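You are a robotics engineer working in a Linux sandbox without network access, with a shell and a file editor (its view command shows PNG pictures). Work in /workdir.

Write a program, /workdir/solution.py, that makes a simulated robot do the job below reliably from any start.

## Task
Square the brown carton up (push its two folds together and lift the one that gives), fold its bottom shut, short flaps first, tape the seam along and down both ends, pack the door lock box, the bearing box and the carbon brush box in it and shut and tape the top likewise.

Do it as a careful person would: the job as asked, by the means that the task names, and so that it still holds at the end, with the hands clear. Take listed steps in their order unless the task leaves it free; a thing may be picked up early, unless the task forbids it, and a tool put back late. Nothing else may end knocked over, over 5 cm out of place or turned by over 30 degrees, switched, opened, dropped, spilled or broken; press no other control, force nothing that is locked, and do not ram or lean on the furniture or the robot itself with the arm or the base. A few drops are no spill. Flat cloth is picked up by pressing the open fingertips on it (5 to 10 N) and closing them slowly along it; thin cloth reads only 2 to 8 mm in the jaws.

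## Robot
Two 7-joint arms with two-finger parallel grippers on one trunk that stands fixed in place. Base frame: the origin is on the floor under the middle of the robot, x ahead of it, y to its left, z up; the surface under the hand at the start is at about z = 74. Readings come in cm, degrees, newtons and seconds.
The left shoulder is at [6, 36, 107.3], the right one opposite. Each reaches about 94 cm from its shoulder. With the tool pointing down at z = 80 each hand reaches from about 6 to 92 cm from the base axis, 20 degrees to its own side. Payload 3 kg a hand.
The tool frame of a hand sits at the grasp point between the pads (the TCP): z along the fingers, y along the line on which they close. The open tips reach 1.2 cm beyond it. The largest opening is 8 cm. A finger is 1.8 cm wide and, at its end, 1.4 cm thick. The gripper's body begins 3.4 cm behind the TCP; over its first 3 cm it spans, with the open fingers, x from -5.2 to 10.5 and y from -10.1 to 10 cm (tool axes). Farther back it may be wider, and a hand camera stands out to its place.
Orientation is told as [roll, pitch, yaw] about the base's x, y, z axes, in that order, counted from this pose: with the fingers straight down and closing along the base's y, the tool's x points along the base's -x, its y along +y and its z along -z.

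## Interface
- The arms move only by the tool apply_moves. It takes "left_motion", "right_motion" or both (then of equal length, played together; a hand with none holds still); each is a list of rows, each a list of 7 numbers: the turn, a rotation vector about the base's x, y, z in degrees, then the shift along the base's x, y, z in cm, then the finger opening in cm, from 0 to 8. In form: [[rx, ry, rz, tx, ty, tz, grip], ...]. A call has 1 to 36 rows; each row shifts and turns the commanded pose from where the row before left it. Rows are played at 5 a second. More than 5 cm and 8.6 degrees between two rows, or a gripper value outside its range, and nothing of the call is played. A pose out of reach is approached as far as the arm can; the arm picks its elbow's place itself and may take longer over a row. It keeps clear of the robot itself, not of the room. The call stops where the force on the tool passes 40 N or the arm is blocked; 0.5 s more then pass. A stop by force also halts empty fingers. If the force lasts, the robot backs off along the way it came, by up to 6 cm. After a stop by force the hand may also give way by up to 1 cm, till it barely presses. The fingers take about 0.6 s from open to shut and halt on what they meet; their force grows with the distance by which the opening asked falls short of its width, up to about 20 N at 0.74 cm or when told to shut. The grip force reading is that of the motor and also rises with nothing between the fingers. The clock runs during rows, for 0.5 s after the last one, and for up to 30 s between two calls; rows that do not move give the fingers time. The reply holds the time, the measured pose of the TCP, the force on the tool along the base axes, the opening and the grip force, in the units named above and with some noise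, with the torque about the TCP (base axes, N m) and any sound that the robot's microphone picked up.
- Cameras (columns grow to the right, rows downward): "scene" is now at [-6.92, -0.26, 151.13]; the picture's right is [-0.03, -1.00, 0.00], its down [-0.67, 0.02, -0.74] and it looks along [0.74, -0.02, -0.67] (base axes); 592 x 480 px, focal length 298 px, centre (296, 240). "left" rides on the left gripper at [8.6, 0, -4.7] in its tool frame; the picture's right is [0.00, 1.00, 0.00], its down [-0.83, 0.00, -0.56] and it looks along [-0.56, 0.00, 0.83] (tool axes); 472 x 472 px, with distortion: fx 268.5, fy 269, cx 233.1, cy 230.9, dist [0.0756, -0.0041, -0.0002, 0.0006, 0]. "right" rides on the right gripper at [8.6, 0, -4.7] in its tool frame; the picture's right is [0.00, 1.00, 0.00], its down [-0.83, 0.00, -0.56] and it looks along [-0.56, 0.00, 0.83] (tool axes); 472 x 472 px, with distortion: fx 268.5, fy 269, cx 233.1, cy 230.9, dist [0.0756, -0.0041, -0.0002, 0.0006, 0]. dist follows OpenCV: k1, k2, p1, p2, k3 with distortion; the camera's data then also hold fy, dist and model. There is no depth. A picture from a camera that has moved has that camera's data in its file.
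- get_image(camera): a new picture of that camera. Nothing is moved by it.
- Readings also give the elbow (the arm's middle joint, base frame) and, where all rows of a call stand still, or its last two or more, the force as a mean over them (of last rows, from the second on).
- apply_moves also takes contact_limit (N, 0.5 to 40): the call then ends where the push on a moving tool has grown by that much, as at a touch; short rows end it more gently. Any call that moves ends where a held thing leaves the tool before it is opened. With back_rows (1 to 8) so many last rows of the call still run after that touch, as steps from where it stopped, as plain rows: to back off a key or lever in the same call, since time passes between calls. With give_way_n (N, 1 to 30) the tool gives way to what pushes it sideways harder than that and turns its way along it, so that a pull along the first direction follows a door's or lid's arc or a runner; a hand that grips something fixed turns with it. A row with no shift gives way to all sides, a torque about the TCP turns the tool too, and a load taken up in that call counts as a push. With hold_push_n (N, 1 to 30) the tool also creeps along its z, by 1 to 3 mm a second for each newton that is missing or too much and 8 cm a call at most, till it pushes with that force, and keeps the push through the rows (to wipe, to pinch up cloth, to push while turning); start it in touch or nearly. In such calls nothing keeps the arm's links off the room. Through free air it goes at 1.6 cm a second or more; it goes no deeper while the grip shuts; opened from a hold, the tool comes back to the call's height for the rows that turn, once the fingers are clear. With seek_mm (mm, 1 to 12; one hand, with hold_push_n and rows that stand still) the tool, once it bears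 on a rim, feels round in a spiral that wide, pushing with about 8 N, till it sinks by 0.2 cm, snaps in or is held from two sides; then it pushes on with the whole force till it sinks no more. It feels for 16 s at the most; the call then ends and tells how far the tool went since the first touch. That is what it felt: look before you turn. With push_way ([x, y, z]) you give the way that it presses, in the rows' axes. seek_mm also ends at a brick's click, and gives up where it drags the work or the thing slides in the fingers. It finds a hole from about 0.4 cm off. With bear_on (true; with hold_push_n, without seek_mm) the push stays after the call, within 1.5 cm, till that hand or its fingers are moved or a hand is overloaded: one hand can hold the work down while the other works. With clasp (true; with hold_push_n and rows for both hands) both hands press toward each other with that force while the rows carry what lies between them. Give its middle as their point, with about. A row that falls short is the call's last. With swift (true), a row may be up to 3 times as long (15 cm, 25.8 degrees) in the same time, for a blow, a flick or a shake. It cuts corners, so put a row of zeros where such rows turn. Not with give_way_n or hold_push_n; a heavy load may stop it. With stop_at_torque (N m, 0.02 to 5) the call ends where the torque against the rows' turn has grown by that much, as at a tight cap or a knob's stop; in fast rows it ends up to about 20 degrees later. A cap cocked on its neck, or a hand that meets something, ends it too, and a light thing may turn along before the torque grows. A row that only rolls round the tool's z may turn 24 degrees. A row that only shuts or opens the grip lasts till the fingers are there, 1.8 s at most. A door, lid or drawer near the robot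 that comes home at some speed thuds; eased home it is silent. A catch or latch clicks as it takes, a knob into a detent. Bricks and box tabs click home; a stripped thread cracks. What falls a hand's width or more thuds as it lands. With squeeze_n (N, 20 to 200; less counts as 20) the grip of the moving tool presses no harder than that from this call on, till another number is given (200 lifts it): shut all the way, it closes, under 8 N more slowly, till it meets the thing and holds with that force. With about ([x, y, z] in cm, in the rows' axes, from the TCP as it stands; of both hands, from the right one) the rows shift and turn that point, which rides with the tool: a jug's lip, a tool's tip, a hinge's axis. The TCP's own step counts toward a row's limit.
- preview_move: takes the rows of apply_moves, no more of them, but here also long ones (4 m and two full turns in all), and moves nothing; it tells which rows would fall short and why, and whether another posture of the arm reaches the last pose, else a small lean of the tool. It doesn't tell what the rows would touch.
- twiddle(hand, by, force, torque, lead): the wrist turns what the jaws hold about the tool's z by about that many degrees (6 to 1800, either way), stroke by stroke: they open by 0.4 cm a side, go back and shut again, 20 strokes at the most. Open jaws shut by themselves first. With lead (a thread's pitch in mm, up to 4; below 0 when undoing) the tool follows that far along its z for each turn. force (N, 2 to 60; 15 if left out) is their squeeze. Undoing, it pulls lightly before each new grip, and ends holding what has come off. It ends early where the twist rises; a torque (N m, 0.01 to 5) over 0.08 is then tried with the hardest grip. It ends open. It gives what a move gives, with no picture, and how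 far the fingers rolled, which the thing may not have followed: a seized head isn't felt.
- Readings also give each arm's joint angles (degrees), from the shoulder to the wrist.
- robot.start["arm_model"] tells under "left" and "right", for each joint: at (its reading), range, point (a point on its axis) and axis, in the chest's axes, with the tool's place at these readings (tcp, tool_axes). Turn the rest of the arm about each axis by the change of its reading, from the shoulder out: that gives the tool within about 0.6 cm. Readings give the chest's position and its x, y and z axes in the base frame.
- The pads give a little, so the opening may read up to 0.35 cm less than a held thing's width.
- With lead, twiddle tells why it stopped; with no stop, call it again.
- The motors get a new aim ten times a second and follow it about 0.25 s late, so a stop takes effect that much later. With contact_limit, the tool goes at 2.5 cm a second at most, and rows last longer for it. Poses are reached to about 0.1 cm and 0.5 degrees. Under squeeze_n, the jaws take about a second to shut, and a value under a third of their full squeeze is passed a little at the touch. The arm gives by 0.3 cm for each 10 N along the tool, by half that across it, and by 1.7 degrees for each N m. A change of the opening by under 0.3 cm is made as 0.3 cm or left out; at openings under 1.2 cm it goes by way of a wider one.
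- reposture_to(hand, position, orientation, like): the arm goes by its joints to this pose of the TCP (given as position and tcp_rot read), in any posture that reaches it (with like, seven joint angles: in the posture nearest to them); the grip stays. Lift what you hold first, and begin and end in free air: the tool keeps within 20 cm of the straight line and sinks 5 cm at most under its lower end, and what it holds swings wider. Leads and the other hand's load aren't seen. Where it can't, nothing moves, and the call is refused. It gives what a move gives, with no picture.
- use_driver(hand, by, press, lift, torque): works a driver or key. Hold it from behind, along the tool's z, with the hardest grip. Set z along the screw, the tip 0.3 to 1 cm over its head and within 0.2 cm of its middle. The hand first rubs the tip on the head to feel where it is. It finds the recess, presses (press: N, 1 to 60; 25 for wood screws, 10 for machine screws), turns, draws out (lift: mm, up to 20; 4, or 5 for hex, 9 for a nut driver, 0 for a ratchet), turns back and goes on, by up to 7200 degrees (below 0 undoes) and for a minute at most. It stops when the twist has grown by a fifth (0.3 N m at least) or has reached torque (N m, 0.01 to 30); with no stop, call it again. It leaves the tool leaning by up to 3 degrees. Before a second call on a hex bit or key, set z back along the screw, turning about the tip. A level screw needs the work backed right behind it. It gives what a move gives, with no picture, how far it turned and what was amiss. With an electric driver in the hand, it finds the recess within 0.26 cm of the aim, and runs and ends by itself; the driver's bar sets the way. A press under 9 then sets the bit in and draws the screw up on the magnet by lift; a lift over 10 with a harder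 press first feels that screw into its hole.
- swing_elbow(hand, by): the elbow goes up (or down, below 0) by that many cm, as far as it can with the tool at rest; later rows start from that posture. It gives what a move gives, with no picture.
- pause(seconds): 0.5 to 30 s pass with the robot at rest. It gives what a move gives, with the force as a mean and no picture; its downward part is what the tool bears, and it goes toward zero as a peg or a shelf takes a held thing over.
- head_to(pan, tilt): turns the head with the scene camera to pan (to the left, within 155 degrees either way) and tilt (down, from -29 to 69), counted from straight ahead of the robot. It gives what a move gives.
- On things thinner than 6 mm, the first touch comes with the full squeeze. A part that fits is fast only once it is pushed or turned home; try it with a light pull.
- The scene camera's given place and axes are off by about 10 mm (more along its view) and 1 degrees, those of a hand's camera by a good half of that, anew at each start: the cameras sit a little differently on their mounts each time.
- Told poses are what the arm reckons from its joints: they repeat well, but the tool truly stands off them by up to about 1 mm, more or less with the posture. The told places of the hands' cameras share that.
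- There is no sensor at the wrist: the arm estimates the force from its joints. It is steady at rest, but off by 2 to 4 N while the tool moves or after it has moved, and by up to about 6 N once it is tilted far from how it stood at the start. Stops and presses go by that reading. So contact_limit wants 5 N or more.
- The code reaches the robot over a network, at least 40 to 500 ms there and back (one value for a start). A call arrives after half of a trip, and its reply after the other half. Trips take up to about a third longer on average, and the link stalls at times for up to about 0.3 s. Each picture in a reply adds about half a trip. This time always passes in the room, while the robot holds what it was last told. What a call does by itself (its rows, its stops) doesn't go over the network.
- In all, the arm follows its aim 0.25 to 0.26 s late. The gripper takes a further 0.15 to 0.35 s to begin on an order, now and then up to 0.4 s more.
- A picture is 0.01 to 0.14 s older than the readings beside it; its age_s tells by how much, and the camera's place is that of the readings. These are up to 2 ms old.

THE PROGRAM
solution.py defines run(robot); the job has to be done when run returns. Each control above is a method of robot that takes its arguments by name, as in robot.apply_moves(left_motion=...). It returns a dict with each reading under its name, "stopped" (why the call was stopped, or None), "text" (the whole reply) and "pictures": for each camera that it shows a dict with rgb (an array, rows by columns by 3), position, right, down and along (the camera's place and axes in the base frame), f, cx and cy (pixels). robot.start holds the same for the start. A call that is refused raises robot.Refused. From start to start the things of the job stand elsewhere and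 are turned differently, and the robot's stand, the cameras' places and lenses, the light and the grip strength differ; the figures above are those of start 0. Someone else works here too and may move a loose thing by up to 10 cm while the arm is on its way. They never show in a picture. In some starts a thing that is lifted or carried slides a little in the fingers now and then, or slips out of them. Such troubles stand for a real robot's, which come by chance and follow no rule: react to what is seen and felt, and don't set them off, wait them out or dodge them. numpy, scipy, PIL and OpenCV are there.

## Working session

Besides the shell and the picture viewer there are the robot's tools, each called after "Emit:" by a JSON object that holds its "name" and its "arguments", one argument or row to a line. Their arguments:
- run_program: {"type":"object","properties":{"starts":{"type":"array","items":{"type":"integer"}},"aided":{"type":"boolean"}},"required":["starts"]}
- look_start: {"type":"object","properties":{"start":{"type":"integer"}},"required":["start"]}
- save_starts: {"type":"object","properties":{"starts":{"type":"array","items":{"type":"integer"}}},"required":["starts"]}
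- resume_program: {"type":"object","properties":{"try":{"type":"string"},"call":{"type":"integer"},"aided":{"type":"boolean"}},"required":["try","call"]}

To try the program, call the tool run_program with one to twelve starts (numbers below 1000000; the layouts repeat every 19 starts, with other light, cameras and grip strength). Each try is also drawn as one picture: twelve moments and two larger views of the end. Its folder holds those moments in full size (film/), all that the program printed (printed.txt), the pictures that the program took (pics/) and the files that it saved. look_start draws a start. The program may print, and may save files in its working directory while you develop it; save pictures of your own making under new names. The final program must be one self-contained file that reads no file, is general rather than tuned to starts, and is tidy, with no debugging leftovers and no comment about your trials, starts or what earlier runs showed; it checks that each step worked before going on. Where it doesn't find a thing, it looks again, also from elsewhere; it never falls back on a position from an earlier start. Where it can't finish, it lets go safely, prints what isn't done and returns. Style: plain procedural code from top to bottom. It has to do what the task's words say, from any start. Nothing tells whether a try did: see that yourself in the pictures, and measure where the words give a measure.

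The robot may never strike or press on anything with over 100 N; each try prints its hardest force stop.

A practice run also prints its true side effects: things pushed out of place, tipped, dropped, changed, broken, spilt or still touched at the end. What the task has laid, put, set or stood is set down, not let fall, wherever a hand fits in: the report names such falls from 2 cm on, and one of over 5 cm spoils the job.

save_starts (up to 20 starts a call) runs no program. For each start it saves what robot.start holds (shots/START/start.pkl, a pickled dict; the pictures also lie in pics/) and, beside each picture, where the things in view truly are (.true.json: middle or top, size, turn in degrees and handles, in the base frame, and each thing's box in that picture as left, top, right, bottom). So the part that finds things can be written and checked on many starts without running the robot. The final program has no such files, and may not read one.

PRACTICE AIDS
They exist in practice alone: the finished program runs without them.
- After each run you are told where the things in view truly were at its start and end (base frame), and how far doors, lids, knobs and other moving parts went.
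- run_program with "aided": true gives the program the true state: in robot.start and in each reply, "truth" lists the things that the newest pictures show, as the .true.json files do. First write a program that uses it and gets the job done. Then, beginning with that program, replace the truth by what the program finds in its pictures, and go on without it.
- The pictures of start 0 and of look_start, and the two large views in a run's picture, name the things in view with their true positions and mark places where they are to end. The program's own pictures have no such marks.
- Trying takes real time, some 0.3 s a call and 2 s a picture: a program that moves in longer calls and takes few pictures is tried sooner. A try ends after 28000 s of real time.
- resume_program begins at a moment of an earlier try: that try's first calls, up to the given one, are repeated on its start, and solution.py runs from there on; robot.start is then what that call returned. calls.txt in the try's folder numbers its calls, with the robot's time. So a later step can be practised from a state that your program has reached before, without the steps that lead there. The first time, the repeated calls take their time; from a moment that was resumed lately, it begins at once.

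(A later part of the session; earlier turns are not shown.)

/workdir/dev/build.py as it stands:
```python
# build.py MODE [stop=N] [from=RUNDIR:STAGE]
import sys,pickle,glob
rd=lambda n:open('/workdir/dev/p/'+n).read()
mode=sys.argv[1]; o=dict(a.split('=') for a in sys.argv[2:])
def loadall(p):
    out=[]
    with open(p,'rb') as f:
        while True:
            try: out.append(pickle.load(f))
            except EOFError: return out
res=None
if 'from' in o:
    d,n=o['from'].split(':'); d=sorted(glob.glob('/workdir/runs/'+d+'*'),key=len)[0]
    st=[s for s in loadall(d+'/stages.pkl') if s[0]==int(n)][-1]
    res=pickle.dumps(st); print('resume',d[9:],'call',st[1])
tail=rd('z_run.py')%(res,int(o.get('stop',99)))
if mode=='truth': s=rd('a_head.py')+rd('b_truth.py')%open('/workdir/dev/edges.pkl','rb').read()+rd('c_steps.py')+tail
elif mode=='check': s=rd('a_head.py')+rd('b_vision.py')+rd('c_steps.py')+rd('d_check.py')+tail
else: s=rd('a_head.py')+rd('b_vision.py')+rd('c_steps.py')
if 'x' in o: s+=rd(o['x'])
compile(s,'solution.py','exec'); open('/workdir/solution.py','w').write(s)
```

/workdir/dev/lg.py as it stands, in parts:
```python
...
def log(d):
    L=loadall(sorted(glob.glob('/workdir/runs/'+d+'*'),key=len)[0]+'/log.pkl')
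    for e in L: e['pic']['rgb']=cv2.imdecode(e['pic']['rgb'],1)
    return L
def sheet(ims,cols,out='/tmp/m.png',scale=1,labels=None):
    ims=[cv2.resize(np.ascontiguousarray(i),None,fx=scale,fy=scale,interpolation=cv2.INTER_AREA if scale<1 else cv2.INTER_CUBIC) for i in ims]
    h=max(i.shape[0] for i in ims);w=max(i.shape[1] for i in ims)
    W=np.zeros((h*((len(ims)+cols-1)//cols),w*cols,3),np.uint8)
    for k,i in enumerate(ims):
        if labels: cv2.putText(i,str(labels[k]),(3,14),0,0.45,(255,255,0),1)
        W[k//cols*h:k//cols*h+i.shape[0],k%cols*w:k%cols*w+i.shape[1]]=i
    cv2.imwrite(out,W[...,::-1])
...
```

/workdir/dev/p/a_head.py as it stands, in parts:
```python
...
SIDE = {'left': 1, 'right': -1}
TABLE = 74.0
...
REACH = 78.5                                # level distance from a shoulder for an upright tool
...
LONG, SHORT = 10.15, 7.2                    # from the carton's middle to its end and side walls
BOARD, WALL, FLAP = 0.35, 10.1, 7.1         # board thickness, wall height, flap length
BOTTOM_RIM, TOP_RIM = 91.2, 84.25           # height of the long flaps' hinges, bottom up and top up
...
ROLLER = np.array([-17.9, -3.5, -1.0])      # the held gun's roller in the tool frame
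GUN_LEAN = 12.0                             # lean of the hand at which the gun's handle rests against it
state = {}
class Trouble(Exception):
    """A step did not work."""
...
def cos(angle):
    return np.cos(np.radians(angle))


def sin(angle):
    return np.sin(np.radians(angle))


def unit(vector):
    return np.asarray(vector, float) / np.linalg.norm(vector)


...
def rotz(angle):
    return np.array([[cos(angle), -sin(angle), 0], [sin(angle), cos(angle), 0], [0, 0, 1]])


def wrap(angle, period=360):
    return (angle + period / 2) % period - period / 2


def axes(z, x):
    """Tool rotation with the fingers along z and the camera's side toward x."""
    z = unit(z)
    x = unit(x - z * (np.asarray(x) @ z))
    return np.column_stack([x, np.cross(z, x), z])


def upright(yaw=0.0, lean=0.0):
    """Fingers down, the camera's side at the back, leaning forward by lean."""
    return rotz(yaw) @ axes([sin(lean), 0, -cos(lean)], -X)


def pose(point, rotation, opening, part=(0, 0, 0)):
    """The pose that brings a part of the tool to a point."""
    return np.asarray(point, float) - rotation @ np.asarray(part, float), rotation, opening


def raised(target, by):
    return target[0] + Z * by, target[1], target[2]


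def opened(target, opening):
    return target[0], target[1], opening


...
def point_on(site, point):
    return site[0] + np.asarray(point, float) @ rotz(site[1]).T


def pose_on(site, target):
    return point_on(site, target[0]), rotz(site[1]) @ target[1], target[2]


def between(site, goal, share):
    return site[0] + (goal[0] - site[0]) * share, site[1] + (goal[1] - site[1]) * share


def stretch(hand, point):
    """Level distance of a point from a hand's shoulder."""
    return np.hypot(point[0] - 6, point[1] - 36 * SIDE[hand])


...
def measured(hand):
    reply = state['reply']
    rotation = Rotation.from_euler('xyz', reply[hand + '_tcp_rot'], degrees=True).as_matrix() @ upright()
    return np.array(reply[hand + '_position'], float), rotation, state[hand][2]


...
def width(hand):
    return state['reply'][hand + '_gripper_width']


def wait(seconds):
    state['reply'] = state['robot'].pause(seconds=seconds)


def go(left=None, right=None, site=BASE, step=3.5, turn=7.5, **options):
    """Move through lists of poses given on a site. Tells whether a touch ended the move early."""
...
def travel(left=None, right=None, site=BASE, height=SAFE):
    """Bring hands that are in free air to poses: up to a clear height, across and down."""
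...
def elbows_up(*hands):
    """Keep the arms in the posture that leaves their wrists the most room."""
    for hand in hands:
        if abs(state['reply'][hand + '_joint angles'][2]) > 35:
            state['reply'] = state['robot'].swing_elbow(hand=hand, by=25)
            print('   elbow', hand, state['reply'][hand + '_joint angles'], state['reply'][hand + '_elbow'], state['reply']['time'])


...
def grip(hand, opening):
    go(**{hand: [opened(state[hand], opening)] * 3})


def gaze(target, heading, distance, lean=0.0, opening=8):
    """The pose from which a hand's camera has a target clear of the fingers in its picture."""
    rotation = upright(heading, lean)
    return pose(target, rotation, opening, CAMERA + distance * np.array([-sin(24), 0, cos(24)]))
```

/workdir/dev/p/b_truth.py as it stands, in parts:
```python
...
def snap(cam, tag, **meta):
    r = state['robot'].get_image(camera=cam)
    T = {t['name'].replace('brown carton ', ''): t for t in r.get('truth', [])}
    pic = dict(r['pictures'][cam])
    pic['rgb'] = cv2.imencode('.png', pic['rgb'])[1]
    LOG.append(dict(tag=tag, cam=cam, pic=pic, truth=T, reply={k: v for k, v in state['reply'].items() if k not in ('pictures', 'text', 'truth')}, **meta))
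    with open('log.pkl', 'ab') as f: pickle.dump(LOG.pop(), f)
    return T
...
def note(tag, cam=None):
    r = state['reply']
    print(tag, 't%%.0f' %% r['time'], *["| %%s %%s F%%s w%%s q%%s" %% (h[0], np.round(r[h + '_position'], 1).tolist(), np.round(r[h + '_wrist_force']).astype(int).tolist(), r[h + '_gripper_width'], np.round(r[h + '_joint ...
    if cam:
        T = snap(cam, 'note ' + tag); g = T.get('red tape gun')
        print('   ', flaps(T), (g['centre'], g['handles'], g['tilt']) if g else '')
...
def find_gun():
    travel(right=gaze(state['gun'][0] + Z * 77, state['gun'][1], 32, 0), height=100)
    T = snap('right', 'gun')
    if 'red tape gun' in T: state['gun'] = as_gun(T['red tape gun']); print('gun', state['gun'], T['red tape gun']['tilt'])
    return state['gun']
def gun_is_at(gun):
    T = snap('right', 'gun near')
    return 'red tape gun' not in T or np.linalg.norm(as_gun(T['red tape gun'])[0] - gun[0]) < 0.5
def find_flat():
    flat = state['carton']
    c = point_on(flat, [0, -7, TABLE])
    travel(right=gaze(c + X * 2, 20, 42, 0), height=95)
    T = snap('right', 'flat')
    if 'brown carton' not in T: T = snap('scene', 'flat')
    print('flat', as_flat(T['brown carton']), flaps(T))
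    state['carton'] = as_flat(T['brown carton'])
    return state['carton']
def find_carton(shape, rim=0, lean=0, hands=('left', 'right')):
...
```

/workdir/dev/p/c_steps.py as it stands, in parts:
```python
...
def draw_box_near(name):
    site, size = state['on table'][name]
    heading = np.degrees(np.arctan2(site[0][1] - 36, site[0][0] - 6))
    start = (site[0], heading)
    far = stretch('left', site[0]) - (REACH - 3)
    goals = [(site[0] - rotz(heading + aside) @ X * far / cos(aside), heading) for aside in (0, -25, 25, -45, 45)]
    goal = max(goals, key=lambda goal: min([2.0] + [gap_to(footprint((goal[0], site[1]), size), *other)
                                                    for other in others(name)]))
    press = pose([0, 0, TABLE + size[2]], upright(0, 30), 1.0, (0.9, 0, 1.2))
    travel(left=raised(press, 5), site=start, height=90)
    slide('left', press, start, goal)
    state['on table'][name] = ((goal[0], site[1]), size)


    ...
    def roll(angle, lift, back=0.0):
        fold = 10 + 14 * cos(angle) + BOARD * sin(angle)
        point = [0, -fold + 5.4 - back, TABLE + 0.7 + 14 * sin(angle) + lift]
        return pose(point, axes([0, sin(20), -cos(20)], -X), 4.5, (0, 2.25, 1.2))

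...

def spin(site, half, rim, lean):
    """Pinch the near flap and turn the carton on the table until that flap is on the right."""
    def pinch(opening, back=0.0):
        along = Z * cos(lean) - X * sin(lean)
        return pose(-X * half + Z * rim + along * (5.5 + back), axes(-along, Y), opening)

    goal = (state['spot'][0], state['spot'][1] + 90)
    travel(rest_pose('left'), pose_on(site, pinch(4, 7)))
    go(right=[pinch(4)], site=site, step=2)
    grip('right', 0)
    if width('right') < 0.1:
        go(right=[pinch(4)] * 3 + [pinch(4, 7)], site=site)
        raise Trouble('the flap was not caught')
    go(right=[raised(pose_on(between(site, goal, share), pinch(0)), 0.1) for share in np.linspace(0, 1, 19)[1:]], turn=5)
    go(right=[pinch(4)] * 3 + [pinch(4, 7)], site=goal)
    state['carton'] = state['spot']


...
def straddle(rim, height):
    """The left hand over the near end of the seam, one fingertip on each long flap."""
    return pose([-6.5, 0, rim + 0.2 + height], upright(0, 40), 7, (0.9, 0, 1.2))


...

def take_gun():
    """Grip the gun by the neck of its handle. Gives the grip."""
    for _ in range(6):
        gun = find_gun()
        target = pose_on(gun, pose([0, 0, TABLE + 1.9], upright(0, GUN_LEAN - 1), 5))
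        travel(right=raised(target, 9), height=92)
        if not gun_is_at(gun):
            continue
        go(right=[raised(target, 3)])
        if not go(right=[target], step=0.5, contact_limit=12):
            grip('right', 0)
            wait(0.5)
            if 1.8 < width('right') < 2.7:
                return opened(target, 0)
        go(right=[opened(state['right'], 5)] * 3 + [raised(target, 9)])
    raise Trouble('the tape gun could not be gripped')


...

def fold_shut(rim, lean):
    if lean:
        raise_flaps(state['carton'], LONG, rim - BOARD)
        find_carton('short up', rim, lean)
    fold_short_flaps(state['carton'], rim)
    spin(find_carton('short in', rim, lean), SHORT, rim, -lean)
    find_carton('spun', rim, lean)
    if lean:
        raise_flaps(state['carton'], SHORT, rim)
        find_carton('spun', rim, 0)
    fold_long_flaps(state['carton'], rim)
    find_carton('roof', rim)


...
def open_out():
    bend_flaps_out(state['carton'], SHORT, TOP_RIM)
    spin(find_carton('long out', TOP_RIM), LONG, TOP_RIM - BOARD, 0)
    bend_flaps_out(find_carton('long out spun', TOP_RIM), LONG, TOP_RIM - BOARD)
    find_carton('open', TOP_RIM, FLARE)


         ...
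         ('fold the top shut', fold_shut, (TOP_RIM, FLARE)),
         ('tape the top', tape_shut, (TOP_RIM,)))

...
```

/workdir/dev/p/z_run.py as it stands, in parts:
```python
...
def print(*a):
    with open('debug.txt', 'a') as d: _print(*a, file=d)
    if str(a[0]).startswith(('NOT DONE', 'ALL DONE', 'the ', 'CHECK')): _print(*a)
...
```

```bash
cd /workdir/dev; python3 - <<'E'
s=open('p/c_steps.py').read()
a=s.index('def take_gun():'); b=s.index('def fold_shut(')
s=s[:a]+'''def gun_grip(gun, back=0.0):
    """The grip on the gun's handle, that far behind the roll."""
    return pose_on(gun, pose([-back, 0, TABLE + 1.9], upright(0, GUN_LEAN - 1), 5))


def grip_gun(target):
    go(right=[raised(target, 3)])
    if not go(right=[target], step=0.5, contact_limit=12):
        grip('right', 0)
        wait(0.5)
        if 1.8 < width('right') < 2.7:
            return True
    let_gun_go()
    return False


def let_gun_go():
    free = opened(state['right'], 5)
    go(right=[free] * 4 + [raised(free, 12)])


def drag_gun(gun, goal):
    """Slide the gun over the table by the end of its handle."""
    travel(right=raised(gun_grip(gun, 9), 9), height=90)
    if grip_gun(gun_grip(gun, 9)):
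        go(right=[opened(gun_grip(between(gun, goal, share), 9), 0) for share in (0.25, 0.5, 0.75, 1)], step=0.8, turn=3)
        let_gun_go()
        state['gun'] = goal


def take_gun():
    """Grip the gun just behind its roll. Gives the grip."""
    for _ in range(6):
        gun = find_gun()
        target = gun_grip(gun)
        wrist = target[0] - 22 * target[1][:, 2]
        far = stretch('right', wrist) - (REACH - 1)
        if far > 0:
            state.setdefault('gun home', gun)
            drag_gun(gun, (gun[0] - unit([wrist[0] - 6, wrist[1] + 36, 0]) * (far + 2), gun[1]))
            continue
        travel(right=raised(target, 9), height=92)
        if gun_is_at(gun) and grip_gun(target):
            state.setdefault('gun home', gun)
            return opened(target, 0)
    raise Trouble('the tape gun could not be gripped')


def return_gun():
    for _ in range(3):
        gun, home = find_gun(), state['gun home']
        if np.linalg.norm(gun[0] - home[0]) < 2 and abs(gun[1] - home[1]) < 10:
            return
        drag_gun(gun, home)
    raise Trouble('the tape gun is not back in its place')


def tape_seam(site, rim):
    """Lay one strip up the far end, along the seam and down the near end, and cut it."""
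    def at(x, z, slope, y=0.0):
        point, rotation, _ = pose([x, y, rim + 0.2 + z], axes(Y, [-cos(slope), 0, sin(slope)]), 0, roller)
        return point, rotation @ upright().T @ upright(0, GUN_LEAN), 0

    def beside(height, y=5.8):
        return pose([-1, y, rim + 0.2 + height], axes([0, -cos(42), -sin(42)], Y), 8, (0.9, 0, 1.2))

    roller = ROLLER.copy()
    held = take_gun()
    note('gun held', 'right')
    drawn_back = pose([60, held[0][1], 100], held[1], 0)
    go(right=[raised(held, 3)], step=1)
    note('gun lifted', 'right')
    go(right=[raised(held, 12), drawn_back, pose_on(site, at(6, 6, 60, -25))])
    go(right=[at(13, 5, 80, -12), at(13.2, 5, 80)], site=site, step=3)
    note('gun up', 'right')
    note('gun up', 'left')
    go(right=[at(13.2, -5.3, 80)], site=site, step=2.5)
    for depth in (10.2, 9.6, 9.0):
        go(right=[at(depth, -5.3, 80)], site=site, step=0.6)
        if 'rip' in state['heard']:
            break
    else:
        raise Trouble('the tape did not stick')
    note('far wall')
    go(right=[at(depth - 0.3, -1.2, 80), at(10.3, 0.3, 79), at(10.3, 2.4, 78), at(9.8, 2.4, 78)], site=site, step=0.5, turn=2)
    note('over', 'left')
    go(right=[at(9.8, -1.5, 78)], site=site, step=0.15, contact_limit=7)
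    above = state['right'][0][2] - at(9.8, 0, 78)[0][2]
    print('touch', above)
    go(right=[at(9.8, 0.5, 78), at(7, 0.5, 70), at(3, 0.5, 65)], site=site, step=0.5, turn=2)
    note('third', 'left')

    away = straddle(rim, 3)
    go(left=[(away[0] - X * 3, away[1], 7), pose([-12, 16, rim + 8], upright(-40, 45), 8), beside(6, 10), beside(2)], site=site)
    go(left=[beside(-1.0)], site=site, step=0.5)
    note('beside')
    go(right=[at(0, 0.5, 58), at(-6, 0.4, 48), at(-10.2, 0.4, 40), at(-10.8, 0.2, 28), at(-11, -0.3, 16), at(-10.8, -0.9, 10)],
       site=site, step=0.7, turn=3)
    note('corner', 'right')
    go(right=[at(-10.5, -1.5, 8), at(-10.4, -6, 8)], site=site, step=0.5, turn=2)
    note('near wall')
    for slope in (48, 54, 60):
        go(right=[at(-10.7, -6, slope)], site=site, turn=4)
        if 'snap' in state['heard']:
            break
    note('cut')
    go(right=[at(-15, -6, 45)], site=site, step=1)
    go(right=[at(-15, 3, 45, -22)], site=site)
    go(left=[beside(3), beside(10, 14)], site=site)
    go(right=[drawn_back, raised(held, 10), raised(held, 1.5)], step=3)
    go(right=[held], step=0.4)
    let_gun_go()


'''+s[b:]
s=s.replace('''def spin(site, half, rim, lean):''','''def spin(site, half, rim, lean, spot):''')
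s=s.replace("axes(-along, Y), opening)\n\n    goal = (state['spot'][0], state['spot'][1] + 90)","axes(-along, -Y), opening)\n\n    goal = (spot[0], spot[1] + 90)")
s=s.replace("""site=goal)
    state['carton'] = state['spot']""","""site=goal)
    state['carton'] = spot""")
s=s.replace("SHORT, rim, -lean)","SHORT, rim, -lean, state['spot'])")
s=s.replace("""    spin(find_carton('long out', TOP_RIM), LONG, TOP_RIM - BOARD, 0)""","""    spots = [(state['spot'][0] + shift, 0.0) for shift in np.r_[np.linspace(0 * X, -3.5 * X, 4), np.linspace(Y - 3.5 * X, 6 * Y - 3.5 * X, 6)]]
    spot = next((spot for spot in spots if stretch('left', spot[0] + 2.4 * X) <= REACH), spots[-1])
    spin(find_carton('long out', TOP_RIM), LONG, TOP_RIM - BOARD, 0, spot)""")
s=s.replace("""         ('tape the top', tape_shut, (TOP_RIM,)))""","""         ('tape the top', tape_shut, (TOP_RIM,)),
         ('put the gun back', return_gun, ()))""")
open('p/c_steps.py','w').write(s)

s=open('p/a_head.py').read()
s=s.replace('''        if abs(state['reply'][hand + '_joint angles'][2]) > 35:
            state['reply'] = state['robot'].swing_elbow(hand=hand, by=25)
            print('   elbow', hand, state['reply'][hand + '_joint angles'], state['reply'][hand + '_elbow'], state['reply']['time'])
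''','''        joints = state['reply'][hand + '_joint angles']
        if abs(joints[2]) > 60:
            try:
                state['reply'] = state['robot'].reposture_to(
                    hand=hand, position=list(state['reply'][hand + '_position']), orientation=list(state['reply'][hand + '_tcp_rot']),
                    like=[wrap(joints[0] + joints[2]), -10, 0, 120, 0, 60, joints[6]])
            except state['robot'].Refused:
                state['reply'] = state['robot'].swing_elbow(hand=hand, by=25)
            print('   elbow', hand, joints, state['reply'][hand + '_joint angles'], state['reply'][hand + '_elbow'], state['reply']['time'])
            state[hand] = measured(hand)
''')
s+='''

def gaze_from_shoulder(hand, target, distance):
    """A gaze along the line from the shoulder, leaning forward as much as the reach asks."""
    heading = np.degrees(np.arctan2(target[1] - 36 * SIDE[hand], target[0] - 6))
    views = [gaze(target, heading, distance, lean) for lean in range(0, 41, 5)]
    return next((view for view in views if stretch(hand, view[0] - 22 * view[1][:, 2]) < REACH - 6), views[-1])
'''
open('p/a_head.py','w').write(s)
s=open('p/b_truth.py').read()
s=s.replace("travel(right=gaze(state['gun'][0] + Z * 77, state['gun'][1], 32, 0), height=100)","travel(right=gaze_from_shoulder('right', point_on(state['gun'], [3, 0, 77]), 34), height=100)")
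s=s.replace("""    heading = np.degrees(np.arctan2(site[0][1] - 36, site[0][0] - 6))
    travel(left=gaze(site[0] + Z * 76, heading, 28, 5), height=92)""","""    travel(left=gaze_from_shoulder('left', site[0] + Z * 76, 28), height=92)""")
s=s.replace("""    if 'brown carton' not in T: T = snap('scene', 'flat')
""","""    if 'brown carton' not in T: T.update(snap('scene', 'flat'))
    if 'brown carton' not in T:
        t = T['left wall']; y = T['inside']['yaw'] if 'inside' in T else t['yaw']
        T['brown carton'] = dict(centre=np.array(t['centre']) + rotz(y) @ X * 3, yaw=y)
""")
open('p/b_truth.py','w').write(s)
E
python3 build.py truth
```

```text
(no output)
```

Emit:
{"name": "run_program", "arguments": {
  "starts": [0,6,7],
  "aided": true
}}

```text
start 0: the program ran to its end; ended at 533 s after 252 calls; force stops 0; side effects: wc carton back top is still touched; picture: runs/036_start0/film.png
truly, at the start (base frame, cm): brown carton middle [72.6, -25.1, 74.2], turned -67.0 degrees; door lock box middle [61.1, -6.4, 76.0], turned 73.0 degrees; brown carton inside top [68.5, -26.8, 81.3], turned -67.0 degrees; bearing box middle [73.2, -2.5, 75.0], turned 52.0 degrees; carbon brush box middle [78.8, 14.0, 75.3], turned 53.0 degrees; brown carton left bottom flap middle [63.9, -25.5, 74.8], turned to 0.0 degrees (shut 90.0, open 0.0); brown carton front bottom flap middle [64.7, -28.4, 74.2], turned to 0.0 degrees (shut 90.0, open 0.0); brown carton back bottom flap middle [70.1, -41.3, 75.1], turned to 0.0 degrees (shut 90.0, open 0.0); brown carton left wall middle [71.5, -22.3, 74.8], turned to 2.0 degrees (shut 90.0, open 0.0); brown carton back wall middle [78.1, -37.9, 75.1], turned to 178.0 degrees (shut 90.0, open 0.0);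 brown carton left top flap middle [79.1, -19.1, 74.8], turned to 0.0 degrees (shut 90.0, open 0.0); brown carton front top flap middle [80.6, -21.7, 74.2], turned to 0.0 degrees (shut 90.0, open 0.0); brown carton back top flap middle [86.0, -34.6, 75.1], turned to 0.0 degrees (shut 90.0, open 0.0); red tape gun middle [76.8, -58.2, 76.9], turned -11.0 degrees
truly, at the end (base frame, cm): brown carton middle [72.8, -10.8, 79.2], turned -87.0 degrees; door lock box middle [66.4, -11.6, 76.4], turned 4.0 degrees; carbon brush box middle [66.4, -11.5, 81.7], turned 4.0 degrees; brown carton back top flap middle [55.9, -12.4, 86.7], turned to -49.4 degrees (shut 90.0, open 0.0); brown carton back wall middle [58.5, -12.3, 79.3], turned to 92.7 degrees (shut 90.0, open 0.0); brown carton right top flap middle [66.0, -18.2, 84.2], turned to 86.5 degrees (shut 90.0, open 0.0); brown carton left top flap middle [65.5, -4.9, 84.2], turned to 86.4 degrees (shut 90.0, open 0.0); brown carton back bottom flap middle [62.1, -12.1, 74.2], turned to 90.0 degrees (shut 90.0, open 0.0); brown carton right wall middle [66.3, -21.7, 79.3], turned to 87.3 degrees (shut 90.0, open 0.0); brown carton left wall middle [65.1, -1.4, 79.3], turned to 87.3 degrees (shut 90.0, open 0.0); brown carton right bottom flap middle [65.9, -18.2, 74.6], turned to 89.8 degrees (shut 90.0, open 0.0); brown carton left bottom flap middle [65.4, -4.9, 74.6], turned to 89.8 degrees (shut 90.0, open 0.0); brown carton front top flap middle [75.6, -10.6, 86.6], turned to -48.7 degrees (shut 90.0, open 0.0)
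truly, parts that move: brown carton left bottom flap turns from 90 (shut) to 0 (open) degrees: 0 at the start, 0 to 166.7 on the way, 89.8 at the end; brown carton front bottom flap turns from 90 (shut) to 0 (open) degrees: 0 at the start, -0.2 to 90.3 on the way, 90.1 at the end; brown carton back bottom flap turns from 90 (shut) to 0 (open) degrees: 0 at the start, 0 to 90.3 on the way, 90 at the end; brown carton left wall turns from 90 (shut) to 0 (open) degrees: 2 at the start, 2 to 135 on the way, 87.3 at the end; brown carton back wall turns from 90 (shut) to 0 (open) degrees: 178 at the start, 45 to 178 on the way, 92.7 at the end; brown carton left top flap turns from 90 (shut) to 0 (open) degrees: 0 at the start, -99.7 to 166 on the way, 86.4 at the end; brown carton front top flap turns from 90 (shut) to 0 (open) degrees: 0 at the start, -98.1 to 0.8 on the way, -48.7 at the end; brown carton back top flap turns from 90 (shut) to 0 (open) degrees: 0 at the start, -99.5 to 0.8 on the way, -49.4 at the end
NOT DONE: fold the top shut - Trouble('a hand fell 20 cm short of its aim') | line ['fold_shut:815', 'spin:624', 'go:173']

start 6: the program ran to its end; ended at 288 s after 150 calls; force stops 0; side effects: wc carton back bottom is still touched; wc carton front bottom is still touched; wc gun is still touched; picture: runs/036_start6/film.png
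truly, at the start (base frame, cm): brown carton middle [78.5, -23.9, 74.2], turned -103.0 degrees; door lock box middle [70.8, 2.7, 76.0], turned -47.0 degrees; brown carton inside top [74.2, -22.9, 81.3], turned -103.0 degrees; bearing box middle [84.4, -1.2, 75.0], turned -13.0 degrees; carbon brush box middle [73.6, 17.4, 75.3], turned -16.0 degrees; brown carton back bottom flap middle [66.9, -35.6, 75.1], turned to 0.0 degrees (shut 90.0, open 0.0); brown carton right bottom flap middle [66.6, -38.6, 74.4], turned to -0.0 degrees (shut 90.0, open 0.0); brown carton front bottom flap middle [70.1, -22.0, 74.2], turned to 0.0 degrees (shut 90.0, open 0.0); brown carton left bottom flap middle [71.1, -19.1, 74.8], turned to 0.0 degrees (shut 90.0, open 0.0); brown carton back wall middle [75.3, -37.5, 75.1], turned to 178.0 degrees (shut 90.0, open 0.0)
truly, at the end (base frame, cm): brown carton middle [74.6, -13.3, 86.1], turned -1.0 degrees; door lock box middle [74.5, 28.0, 76.0], turned -90.0 degrees; bearing box middle [81.5, 26.1, 75.0], turned 0.0 degrees; carbon brush box middle [66.5, 26.9, 75.3], turned -90.0 degrees; brown carton left bottom flap middle [68.3, -6.2, 90.8], turned to 90.0 degrees (shut 90.0, open 0.0); red tape gun middle [89.3, -19.4, 111.5], turned 6.0 degrees; brown carton front bottom flap middle [74.7, -9.7, 91.2], turned to 90.0 degrees (shut 90.0, open 0.0); brown carton left wall middle [64.8, -6.0, 86.1], turned to 87.8 degrees (shut 90.0, open 0.0); brown carton back bottom flap middle [75.2, -2.5, 91.2], turned to 90.3 degrees (shut 90.0, open 0.0); brown carton back wall middle [75.3, 1.0, 86.1], turned to 92.2 degrees (shut 90.0, open 0.0); brown carton right bottom flap middle [81.6, -6.1, 90.8], turned to 90.0 degrees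 (shut 90.0, open 0.0); brown carton left top flap middle [64.8, -6.0, 77.9], turned to 0.0 degrees (shut 90.0, open 0.0); brown carton front top flap middle [74.6, -13.3, 77.5], turned to 0.5 degrees (shut 90.0, open 0.0); brown carton back top flap middle [75.3, 1.0, 77.5], turned to 0.6 degrees (shut 90.0, open 0.0); leaflet middle [110.2, -22.1, 87.3], turned -90.0 degrees
truly, parts that move: brown carton back bottom flap turns from 90 (shut) to 0 (open) degrees: 0 at the start, 0 to 90.3 on the way, 90.3 at the end; brown carton right bottom flap turns from 90 (shut) to 0 (open) degrees: -0 at the start, -0 to 166.2 on the way, 90 at the end; brown carton front bottom flap turns from 90 (shut) to 0 (open) degrees: 0 at the start, -0.1 to 90.1 on the way, 90 at the end; brown carton left bottom flap turns from 90 (shut) to 0 (open) degrees: 0 at the start, 0 to 166.4 on the way, 90 at the end; brown carton back wall turns from 90 (shut) to 0 (open) degrees: 178 at the start, 45 to 178 on the way, 92.2 at the end; brown carton back top flap turns from 90 (shut) to 0 (open) degrees: 0 at the start, -0.1 to 0.8 on the way, 0.6 at the end; brown carton right wall turns from 90 (shut) to 0 (open) degrees: 2 at the start, 2 to 135 on the way, 87.8 at the end; brown carton right top flap turns from 90 (shut) to 0 (open) degrees: -0 at the start, -0 to -0 on the way, -0 at the end
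the door lock box slipped from the fingers
NOT DONE: tape the bottom - Trouble('a hand fell 13 cm short of its aim') | line ['tape_shut:828', 'tape_seam:769', 'go:173']

start 7: the program ran to its end; ended at 674 s after 274 calls; force stops 0; side effects: wc carton back top is still touched; picture: runs/036_start7/film.png
truly, at the start (base frame, cm): brown carton middle [66.0, -12.8, 74.2], turned -80.0 degrees; door lock box middle [64.7, 18.5, 76.0], turned 158.0 degrees; brown carton inside top [61.6, -13.6, 81.3], turned -80.0 degrees; bearing box middle [83.3, 24.3, 75.0], turned -155.0 degrees; carbon brush box middle [83.4, 8.0, 75.3], turned 49.0 degrees; brown carton back bottom flap middle [59.9, -28.1, 75.1], turned to 0.0 degrees (shut 90.0, open 0.0); brown carton back wall middle [68.4, -26.6, 75.1], turned to 178.0 degrees (shut 90.0, open 0.0); brown carton front bottom flap middle [57.5, -14.3, 74.2], turned to 0.0 degrees (shut 90.0, open 0.0); brown carton left bottom flap middle [57.4, -11.3, 74.8], turned to 0.0 degrees (shut 90.0, open 0.0); brown carton left wall middle [65.5, -9.8, 74.8], turned to 2.0 degrees (shut 90.0, open 0.0); brown carton back top flap middle [76.9, -25.1, 75.1], turned to 0.0 degrees (shut 90.0, open 0.0); brown carton front top flap middle [74.5, -11.3, 74.2], turned to 0.0 degrees (shut 90.0, open 0.0); brown carton left top flap middle [73.6, -8.4, 74.8], turned to 0.0 degrees (shut 90.0, open 0.0); red tape gun middle [81.4, -55.6, 76.9], turned 23.0 degrees
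truly, at the end (base frame, cm): brown carton middle [71.8, -3.9, 79.2], turned -80.0 degrees; door lock box middle [65.3, -5.4, 76.4], turned -169.0 degrees; carbon brush box middle [65.8, -5.2, 81.7], turned 10.0 degrees; brown carton back top flap middle [55.1, -7.5, 86.7], turned to -49.6 degrees (shut 90.0, open 0.0); brown carton back wall middle [57.8, -7.0, 79.3], turned to 92.7 degrees (shut 90.0, open 0.0); brown carton right top flap middle [65.8, -12.0, 84.0], turned to 88.2 degrees (shut 90.0, open 0.0); brown carton left top flap middle [63.8, 1.1, 84.1], turned to 87.9 degrees (shut 90.0, open 0.0); brown carton back bottom flap middle [61.3, -6.4, 74.2], turned to 90.0 degrees (shut 90.0, open 0.0); brown carton left wall middle [63.0, 4.6, 79.3], turned to 87.3 degrees (shut 90.0, open 0.0); brown carton right wall middle [66.6, -15.5, 79.3], turned to 87.3 degrees (shut 90.0, open 0.0); brown carton right bottom flap middle [65.8, -12.0, 74.6], turned to 89.7 degrees (shut 90.0, open 0.0); brown carton left bottom flap middle [63.8, 1.1, 74.6], turned to 89.7 degrees (shut 90.0, open 0.0); brown carton front top flap middle [74.6, -3.4, 86.6], turned to -50.8 degrees (shut 90.0, open 0.0)
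truly, parts that move: brown carton back bottom flap turns from 90 (shut) to 0 (open) degrees: 0 at the start, 0 to 90.3 on the way, 90 at the end; brown carton back wall turns from 90 (shut) to 0 (open) degrees: 178 at the start, 45 to 178 on the way, 92.7 at the end; brown carton front bottom flap turns from 90 (shut) to 0 (open) degrees: 0 at the start, 0 to 90.3 on the way, 90.1 at the end; brown carton left bottom flap turns from 90 (shut) to 0 (open) degrees: 0 at the start, 0 to 166.4 on the way, 89.7 at the end; brown carton left wall turns from 90 (shut) to 0 (open) degrees: 2 at the start, 2 to 135 on the way, 87.3 at the end; brown carton back top flap turns from 90 (shut) to 0 (open) degrees: 0 at the start, -97.6 to 0.4 on the way, -49.6 at the end; brown carton front top flap turns from 90 (shut) to 0 (open) degrees: 0 at the start, -100.3 to 1.3 on the way, -50.8 at the end; brown carton left top flap turns from 90 (shut) to 0 (open) degrees: 0 at the start, -101 to 165.5 on the way, 87.9 at the end
NOT DONE: fold the top shut - Trouble('a hand fell 15 cm short of its aim') | line ['fold_shut:815', 'spin:624', 'go:173']
```

```bash
cd /workdir/runs; for d in 036*; do echo $d; grep "^touch\|^near wall\|^cut\|^corner\|^third\|^far wall\|^over.*rip\|elbow\|^trouble\|snap" $d/debug.txt | sed 's/| l [^|]*|/|/' | cut -c1-190; done
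```

```text
036_start0
   elbow left [-30.3, 27.2, 76.5, 99.2, -26.9, 63.7, -3.0] [29.3, 9.1, 5.4, 100.3, 3.3, 59.2, -21.5] [17.09, 28.91, 137.2] 140.9
far wall t249 | r [79.5, -14.6, 104.5] F[7, 3, -5] w2.25 q[-11, 44, 20, 79, 71, 71, 51] rip
over t253 | r [78.3, -14.4, 112.2] F[1, 3, -6] w2.21 q[-12, 36, 21, 80, 71, 73, 56] rip
touch 0.9634670290027145
third t262 | r [67.5, -14.2, 109.8] F[5, 3, 3] w2.25 q[-18, 18, 24, 111, 82, 70, 28] rip, rip
corner t281 | r [41.1, -13.7, 97.0] F[2, 3, -4] w2.21 q[-17, -3, 24, 162, 108, 82, -60] rip, rip, rip, rip
near wall t285 | r [41.3, -13.7, 91.3] F[1, 2, -4] w2.21 q[-17, 12, 22, 158, 106, 81, -73] 
cut t289 | r [52.3, -13.9, 102.6] F[-1, 3, -6] w2.21 q[-16, 1, 22, 142, 94, 74, 8] 
      c138 apply t293.6 | r [43.4, -35.6, 109.6] F[2, 3, -7] w2.21 snap 
   elbow left [-31.1, 38.2, 89.6, 88.4, -38.8, 79.2, 2.7] [31.1, 8.6, 3.3, 90.5, 3.9, 69.7, -21.5] [16.79, 28.9, 137.3] 311.6
trouble t533 | r [54.4, -12.4, 88.0] F[0, 0, -3] w0.32 q[-90, -42, 122, 150, 2, -32, -43] 
036_start6
trouble t288 | r [86.9, -18.5, 114.6] F[1, 0, -5] w2.2 q[-7, 69, 23, 23, 57, 85, 78] 
036_start7
far wall t331 | r [75.6, -5.1, 104.5] F[4, 3, -6] w2.22 q[-15, 43, 36, 87, 68, 58, 49] rip
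over t336 | r [74.4, -5.0, 112.2] F[-1, 2, -5] w2.18 q[-16, 35, 37, 88, 69, 60, 54] rip, rip
touch 0.9334670290027134
third t346 | r [63.5, -5.1, 109.9] F[1, 2, 4] w2.18 q[-25, 17, 43, 115, 86, 59, 26] rip, rip
corner t367 | r [37.1, -5.1, 97.0] F[-2, 3, -6] w2.18 q[-26, -7, 52, 164, 126, 80, -60] rip, rip, rip, rip
near wall t371 | r [37.3, -5.1, 91.3] F[-2, 3, -6] w2.18 q[-26, 15, 48, 159, 120, 73, -78] 
cut t377 | r [48.3, -5.1, 102.7] F[-4, 1, -4] w2.18 q[-28, -2, 48, 144, 105, 68, 6] 
      c160 apply t381.9 | r [39.8, -27.1, 109.4] F[-2, 2, -5] w2.18 snap 
   elbow left [-60.0, 38.2, 108.9, 106.6, -36.0, 76.1, 0.0] [43.5, -6.3, -14.5, 108.4, 3.6, 67.0, -27.2] [10.7, 34.4, 139.62] 404.3
trouble t673 | r [53.6, -7.4, 87.9] F[-1, 1, -2] w0.33 q[-88, -42, 124, 147, 1, -32, -44] 
```

```bash
cd /workdir/runs; for d in 036_start0 036_start7; do echo $d; sed -n '/^== shut/,/^# 7/p' $d/debug.txt | head -60 | grep -v "^      c" | sed 's/| l [^|]*|/|/; s/babof.*(\[/([/; s/babof.* q / /' | cut -c1-170; done; grep -n -B6 -A8 "slipped" 036_start6/debug.txt | sed 's/| r [^|]*w[0-9.]*//' | cut -c1-200; cd ../dev; python3 -c "
from lg import *
ims=[]
for d in ['036_start0','036_start7']:
    L=log(d)
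    ims+=[e['pic']['rgb'] for e in L if e['tag'] in('note gun held','note gun lifted','note gun up','note over')]
sheet(ims,5,scale=0.62)
"
```

```text
036_start0
== shut t224 [ 68.8 -15.2  86.1] moved [0. 0.] yaw -1.0  [58, 38, -17, 95, -45, 25, 84] [-12, -10, 15, 112, 13, 71, -56]
gun (array([ 72.99343766, -59.20669217,   0.        ]), -11.0) 0
gun held t236 | r [73.0, -59.2, 76.0] F[2, -1, 0] w2.21 q[-22, 50, 4, 95, -3, 24, -7] 
    ([76.8, -58.2, 76.9], [[67.3, -58.1, 76.9]], 0)
gun lifted t237 | r [73.0, -59.2, 79.0] F[0, -1, -6] w2.21 q[-22, 46, 4, 96, -3, 27, -7] 
    ([76.8, -58.2, 79.7], [[67.3, -58.1, 80.1]], 2)
gun up t245 | r [82.3, -14.5, 114.8] F[1, 2, -5] w2.21 q[-9, 45, 19, 64, 68, 76, 65] 
    ([84.7, -15.3, 111.6], [[81.3, -15.5, 120.5]], 91)
gun up t245 | r [82.3, -14.5, 114.8] F[1, 2, -5] w2.21 q[-9, 45, 19, 64, 68, 76, 65] 
    ([84.6, -15.3, 111.6], [[81.3, -15.4, 120.5]], 91)
far wall t249 | r [79.5, -14.6, 104.5] F[7, 3, -5] w2.25 q[-11, 44, 20, 79, 71, 71, 51] rip
over t253 | r [78.3, -14.4, 112.2] F[1, 3, -6] w2.21 q[-12, 36, 21, 80, 71, 73, 56] rip
    ([80.8, -15.3, 109.0], [[77.1, -15.4, 117.8]], 91)
touch 0.9634670290027145
third t262 | r [67.5, -14.2, 109.8] F[5, 3, 3] w2.25 q[-18, 18, 24, 111, 82, 70, 28] rip, rip
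    ([70.7, -15.1, 107.4], [[64.9, -15.1, 114.9]], 90)
beside t270 | r [67.5, -14.2, 109.8] F[2, 2, 4] w2.23 q[-18, 18, 24, 111, 82, 70, 28] 
corner t281 | r [41.1, -13.7, 97.0] F[2, 3, -4] w2.21 q[-17, -3, 24, 162, 108, 82, -60] rip, rip, rip, rip
    ([44.9, -14.7, 98.1], [[35.4, -14.5, 98.1]], 90)
near wall t285 | r [41.3, -13.7, 91.3] F[1, 2, -4] w2.21 q[-17, 12, 22, 158, 106, 81, -73] 
cut t289 | r [52.3, -13.9, 102.6] F[-1, 3, -6] w2.21 q[-16, 1, 22, 142, 94, 74, 8] 
   elbow left [-31.1, 38.2, 89.6, 88.4, -38.8, 79.2, 2.7] [31.1, 8.6, 3.3, 90.5, 3.9, 69.7, -21.5] [16.79, 28.9, 137.3] 311.6
== shut t312 [ 70.6 -15.4  86.1] moved [ 1.9 -0.2] yaw 3.0  [31, 9, 3, 90, 4, 70, -22] [-17, -11, 19, 112, 14, 71, -56]
# 7 turn the carton over call 146 t 311.6
036_start7
== shut t297 [64.9 -6.1 86.1] moved [ 0.  -0.1] yaw 0.0  [27, 25, 14, 113, -77, 30, 104] [-10, -15, 22, 116, 15, 70, -47]
gun (array([ 78.73892815, -58.53375945,   0.        ]), 23.0) 0
gun held t313 | r [78.7, -58.5, 75.8] F[0, 0, -1] w2.18 q[-29, 61, 14, 75, -7, 37, -40] 
    ([81.3, -55.5, 76.9], [[73.4, -60.8, 76.9]], 0)
gun lifted t315 | r [78.7, -58.4, 78.8] F[0, 0, -6] w2.18 q[-29, 57, 14, 77, -7, 39, -40] 
    ([81.3, -55.5, 79.9], [[73.4, -60.8, 79.9]], 0)
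gun up t326 | r [78.4, -5.0, 114.7] F[-1, 2, -6] w2.18 q[-11, 41, 33, 75, 64, 63, 64] 
    ([80.7, -6.2, 111.6], [[77.4, -6.0, 120.4]], 89)
gun up t326 | r [78.4, -5.0, 114.7] F[-1, 2, -6] w2.18 q[-11, 41, 33, 75, 64, 63, 64] 
    ([80.7, -6.2, 111.6], [[77.4, -6.0, 120.4]], 89)
far wall t331 | r [75.6, -5.1, 104.5] F[4, 3, -6] w2.22 q[-15, 43, 36, 87, 68, 58, 49] rip
over t336 | r [74.4, -5.0, 112.2] F[-1, 2, -5] w2.18 q[-16, 35, 37, 88, 69, 60, 54] rip, rip
    ([76.9, -6.1, 109.0], [[73.2, -6.0, 117.8]], 90)
touch 0.9334670290027134
third t346 | r [63.5, -5.1, 109.9] F[1, 2, 4] w2.18 q[-25, 17, 43, 115, 86, 59, 26] rip, rip
    ([66.7, -6.2, 107.4], [[61.0, -6.2, 115.0]], 90)
beside t355 | r [63.5, -5.1, 109.9] F[0, 2, 4] w2.18 q[-25, 17, 43, 115, 86, 59, 26] 
corner t367 | r [37.1, -5.1, 97.0] F[-2, 3, -6] w2.18 q[-26, -7, 52, 164, 126, 80, -60] rip, rip, rip, rip
    ([41.0, -6.2, 98.0], [[31.5, -6.1, 98.1]], 90)
near wall t371 | r [37.3, -5.1, 91.3] F[-2, 3, -6] w2.18 q[-26, 15, 48, 159, 120, 73, -78] 
cut t377 | r [48.3, -5.1, 102.7] F[-4, 1, -4] w2.18 q[-28, -2, 48, 144, 105, 68, 6] 
   elbow left [-60.0, 38.2, 108.9, 106.6, -36.0, 76.1, 0.0] [43.5, -6.3, -14.5, 108.4, 3.6, 67.0, -27.2] [10.7, 34.4, 139.62] 404.3
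== shut t404 [66.8 -6.2 86.1] moved [ 1.9 -0.1] yaw 6.0  [44, -6, -14, 108, 4, 67, -27] [-26, -18, 36, 116, 20, 71, -51]
# 7 turn the carton over call 168 t 404.3
18-      c20 apply t27.0 | l [70.8, 2.7, 84.8] F[0, 0, 2] w7.98   
19-      c22 apply t28.2 | l [70.8, 2.7, 79.9] F[0, 0, 1] w7.98   
20-      c23 apply t30.0 | l [70.9, 2.7, 76.8] F[-1, 0, 1] w7.98   
21-      c24 apply t31.6 | l [70.9, 2.7, 76.8] F[-1, 1, 0] w5.08   
22-      c25 apply t33.7 | l [70.8, 2.7, 78.9] F[-1, 1, 4] w5.0   
23-      c26 apply t35.3 | l [72.1, 11.5, 81.5] F[-1, 1, 1] w0.0  the measured one
24:the door lock box slipped from the fingers
25-      c27 apply t36.5 | l [72.1, 11.5, 91.4] F[0, 1, 0] w7.98   
26-      c28 apply t38.5 | l [68.3, 3.9, 96.9] F[0, 0, 1] w7.98   
27-door lock box [71.2, 6.8, 76.0] -54.0 0
28-      c30 apply t41.3 | l [71.3, 6.9, 84.8] F[-1, 0, 1] w7.98   
29-      c32 apply t44.2 | l [68.7, 7.9, 96.8] F[0, 0, 1] w7.98   
30-door lock box [71.7, 0.4, 76.0] -54.0 0
31-      c34 apply t46.3 | l [71.7, 0.4, 84.9] F[0, 0, 1] w7.98   
32-      c36 apply t47.5 | l [71.7, 0.4, 79.9] F[0, 0, 0] w7.98   
```

View /tmp/m.png

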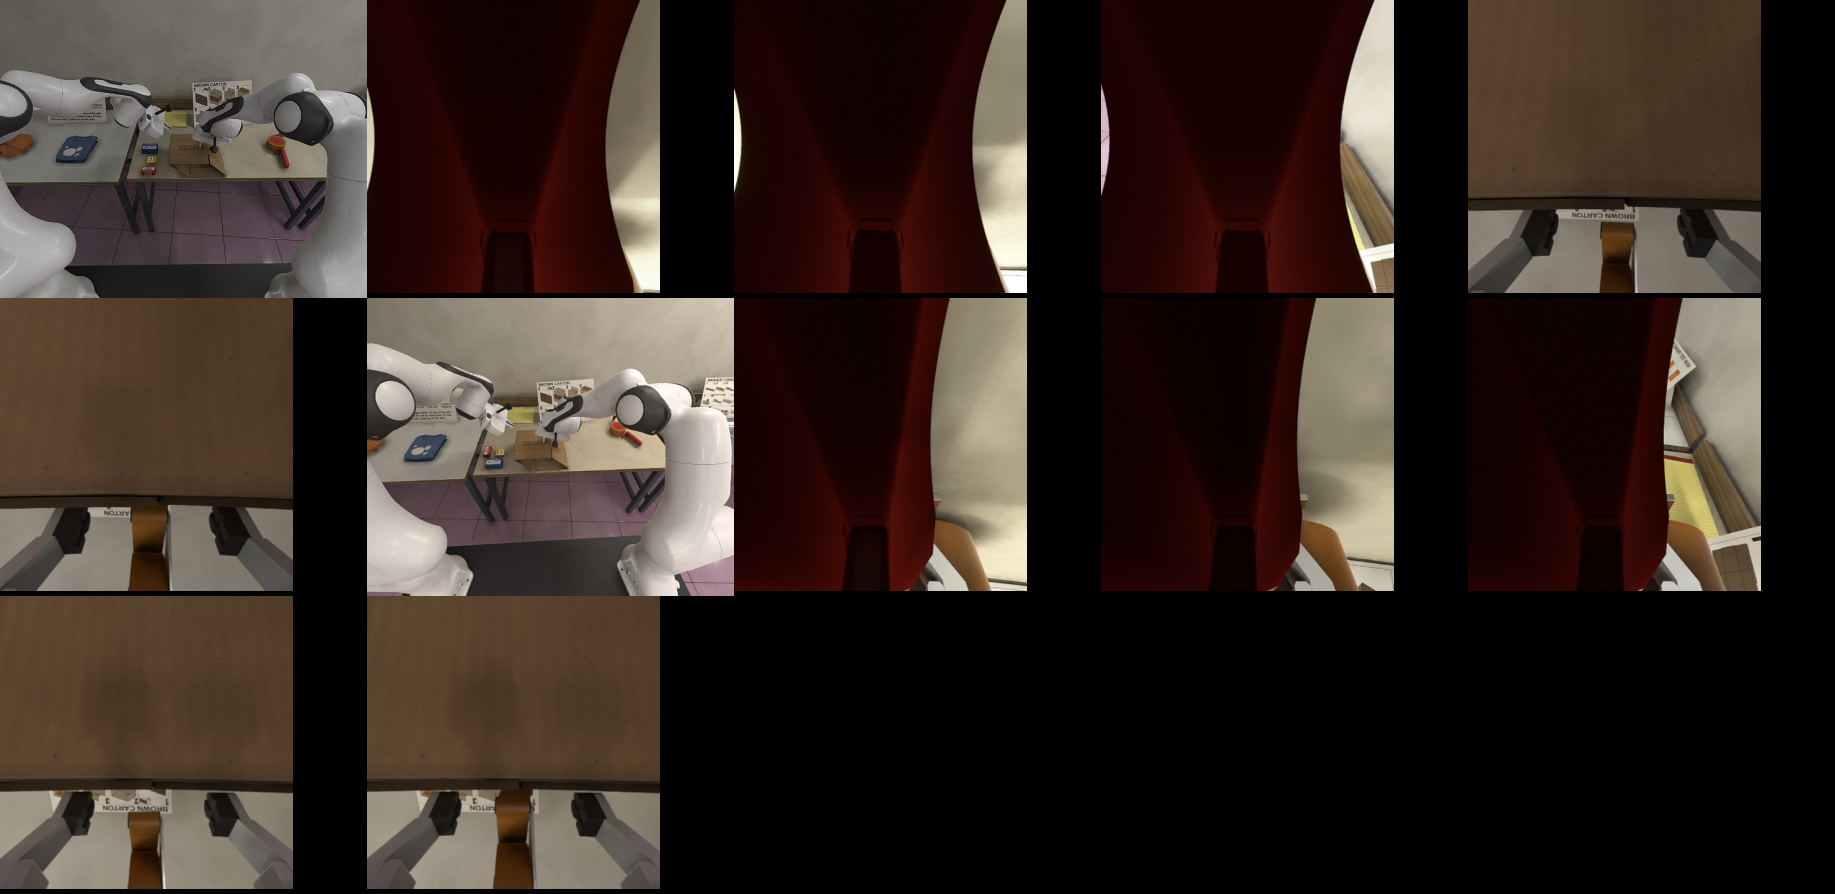

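```bash
cd /workdir/runs; for d in 036_start0; do sed -n '/^third/,/^== shut/p' $d/debug.txt | head -24 | grep "^      c" | cut -c1-170; done; cd ../dev; python3 -c "
from lg import *
ims=[]
for d in ['036_start0','036_start7']:
    L=log(d)
    for e in L:
        if e['tag'] in('note third','note corner') or e.get('shape')=='shut':
            T=e['truth'];print(e['tag'],[(k,T[k]['centre']) for k in ('left wall','right wall','brown carton') if k in T])
"
```

```text
      c128 apply t268.3 | l [67.8, -9.2, 95.8] F[-1, 3, 1] w8.0 | r [67.5, -14.2, 109.8] F[2, 2, 4] w2.23  
      c129 apply t270.1 | l [67.8, -9.2, 92.9] F[-1, 1, 4] w8.0 | r [67.5, -14.2, 109.8] F[2, 2, 4] w2.23  
      c130 apply t278.0 | l [67.8, -9.2, 92.9] F[-1, 2, 4] w8.0 | r [44.9, -13.8, 104.0] F[3, 2, 0] w2.23 rip, rip, rip, rip 
      c131 apply t281.2 | l [67.8, -9.2, 92.9] F[-2, 3, 3] w8.0 | r [41.1, -13.7, 97.0] F[2, 3, -4] w2.21  
      c133 apply t284.6 | l [67.8, -9.2, 92.9] F[-2, 3, 3] w7.98 | r [41.3, -13.7, 91.3] F[1, 2, -4] w2.21  
      c134 apply t287.2 | l [67.8, -9.2, 92.9] F[-2, 3, 3] w7.98 | r [48.9, -13.8, 101.0] F[0, 3, -7] w2.21  
      c135 apply t288.2 | l [67.8, -9.2, 92.9] F[-2, 2, 1] w8.0 | r [50.6, -13.8, 101.9] F[1, 3, -7] w2.21  
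      c136 apply t289.2 | l [67.9, -9.2, 92.9] F[-2, 2, 2] w8.0 | r [52.3, -13.9, 102.6] F[-1, 3, -6] w2.21  
      c137 apply t291.6 | l [67.9, -9.2, 92.9] F[-2, 3, 2] w7.98 | r [43.8, -13.6, 100.4] F[3, 3, -6] w2.21  
      c138 apply t293.6 | l [67.8, -9.2, 92.9] F[-2, 3, 3] w7.98 | r [43.4, -35.6, 109.6] F[2, 3, -7] w2.21 snap 
      c139 apply t295.4 | l [68.0, -1.2, 103.8] F[-1, 2, 0] w8.0 | r [43.4, -35.7, 109.5] F[1, 2, -7] w2.21  
      c140 apply t300.6 | l [68.0, -1.0, 103.8] F[-1, 3, 1] w8.0 | r [73.3, -59.0, 77.5] F[0, -1, -4] w2.21  
      c141 apply t302.1 | l [68.0, -1.0, 103.8] F[-1, 3, 1] w8.0 | r [73.2, -59.1, 76.0] F[-2, -1, 1] w2.21  
      c142 apply t304.7 | l [68.0, -1.0, 103.8] F[-1, 4, 1] w8.0 | r [73.2, -59.0, 87.9] F[2, -1, -2] w4.99  
      c143 apply t308.3 | l [58.9, -1.3, 120.8] F[0, 4, 0] w8.0 | r [59.0, -29.3, 120.8] F[2, -1, -1] w8.0  
      c144 repos t311.6 | l [58.9, -1.4, 120.8] F[-1, 1, 1] w8.0 | r [59.0, -29.3, 120.8] F[2, 0, -1] w8.0  
carton [('left wall', [58.6, -15.0, 86.1]), ('right wall', [78.9, -15.3, 86.1]), ('brown carton', [68.3, -22.4, 86.1])]
note third [('left wall', [58.6, -15.0, 86.1]), ('right wall', [78.9, -15.3, 86.1]), ('brown carton', [68.3, -22.3, 86.1])]
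note corner [('left wall', [59.4, -15.4, 86.1]), ('right wall', [79.7, -15.2, 86.1]), ('brown carton', [69.3, -22.5, 86.1])]
carton [('left wall', [60.5, -15.9, 86.1]), ('right wall', [80.8, -14.9, 86.1]), ('brown carton', [70.7, -22.6, 86.1])]
carton [('left wall', [60.5, -15.9, 86.1]), ('right wall', [80.8, -14.9, 86.1]), ('brown carton', [70.7, -22.6, 86.1])]
carton [('left wall', [54.7, -6.1, 86.1]), ('right wall', [75.1, -6.1, 86.1]), ('brown carton', [64.6, -13.3, 86.1])]
note third [('left wall', [54.7, -6.1, 86.1]), ('right wall', [75.1, -6.1, 86.1]), ('brown carton', [64.6, -13.3, 86.1])]
note corner [('left wall', [55.3, -6.6, 86.1]), ('right wall', [75.7, -5.7, 86.1]), ('brown carton', [65.5, -13.4, 86.1])]
carton [('left wall', [56.7, -7.3, 86.1]), ('right wall', [77.0, -5.1, 86.1]), ('brown carton', [67.3, -13.4, 86.1])]
carton [('left wall', [56.7, -7.3, 86.1]), ('right wall', [77.0, -5.1, 86.1]), ('brown carton', [67.3, -13.4, 86.1])]
```

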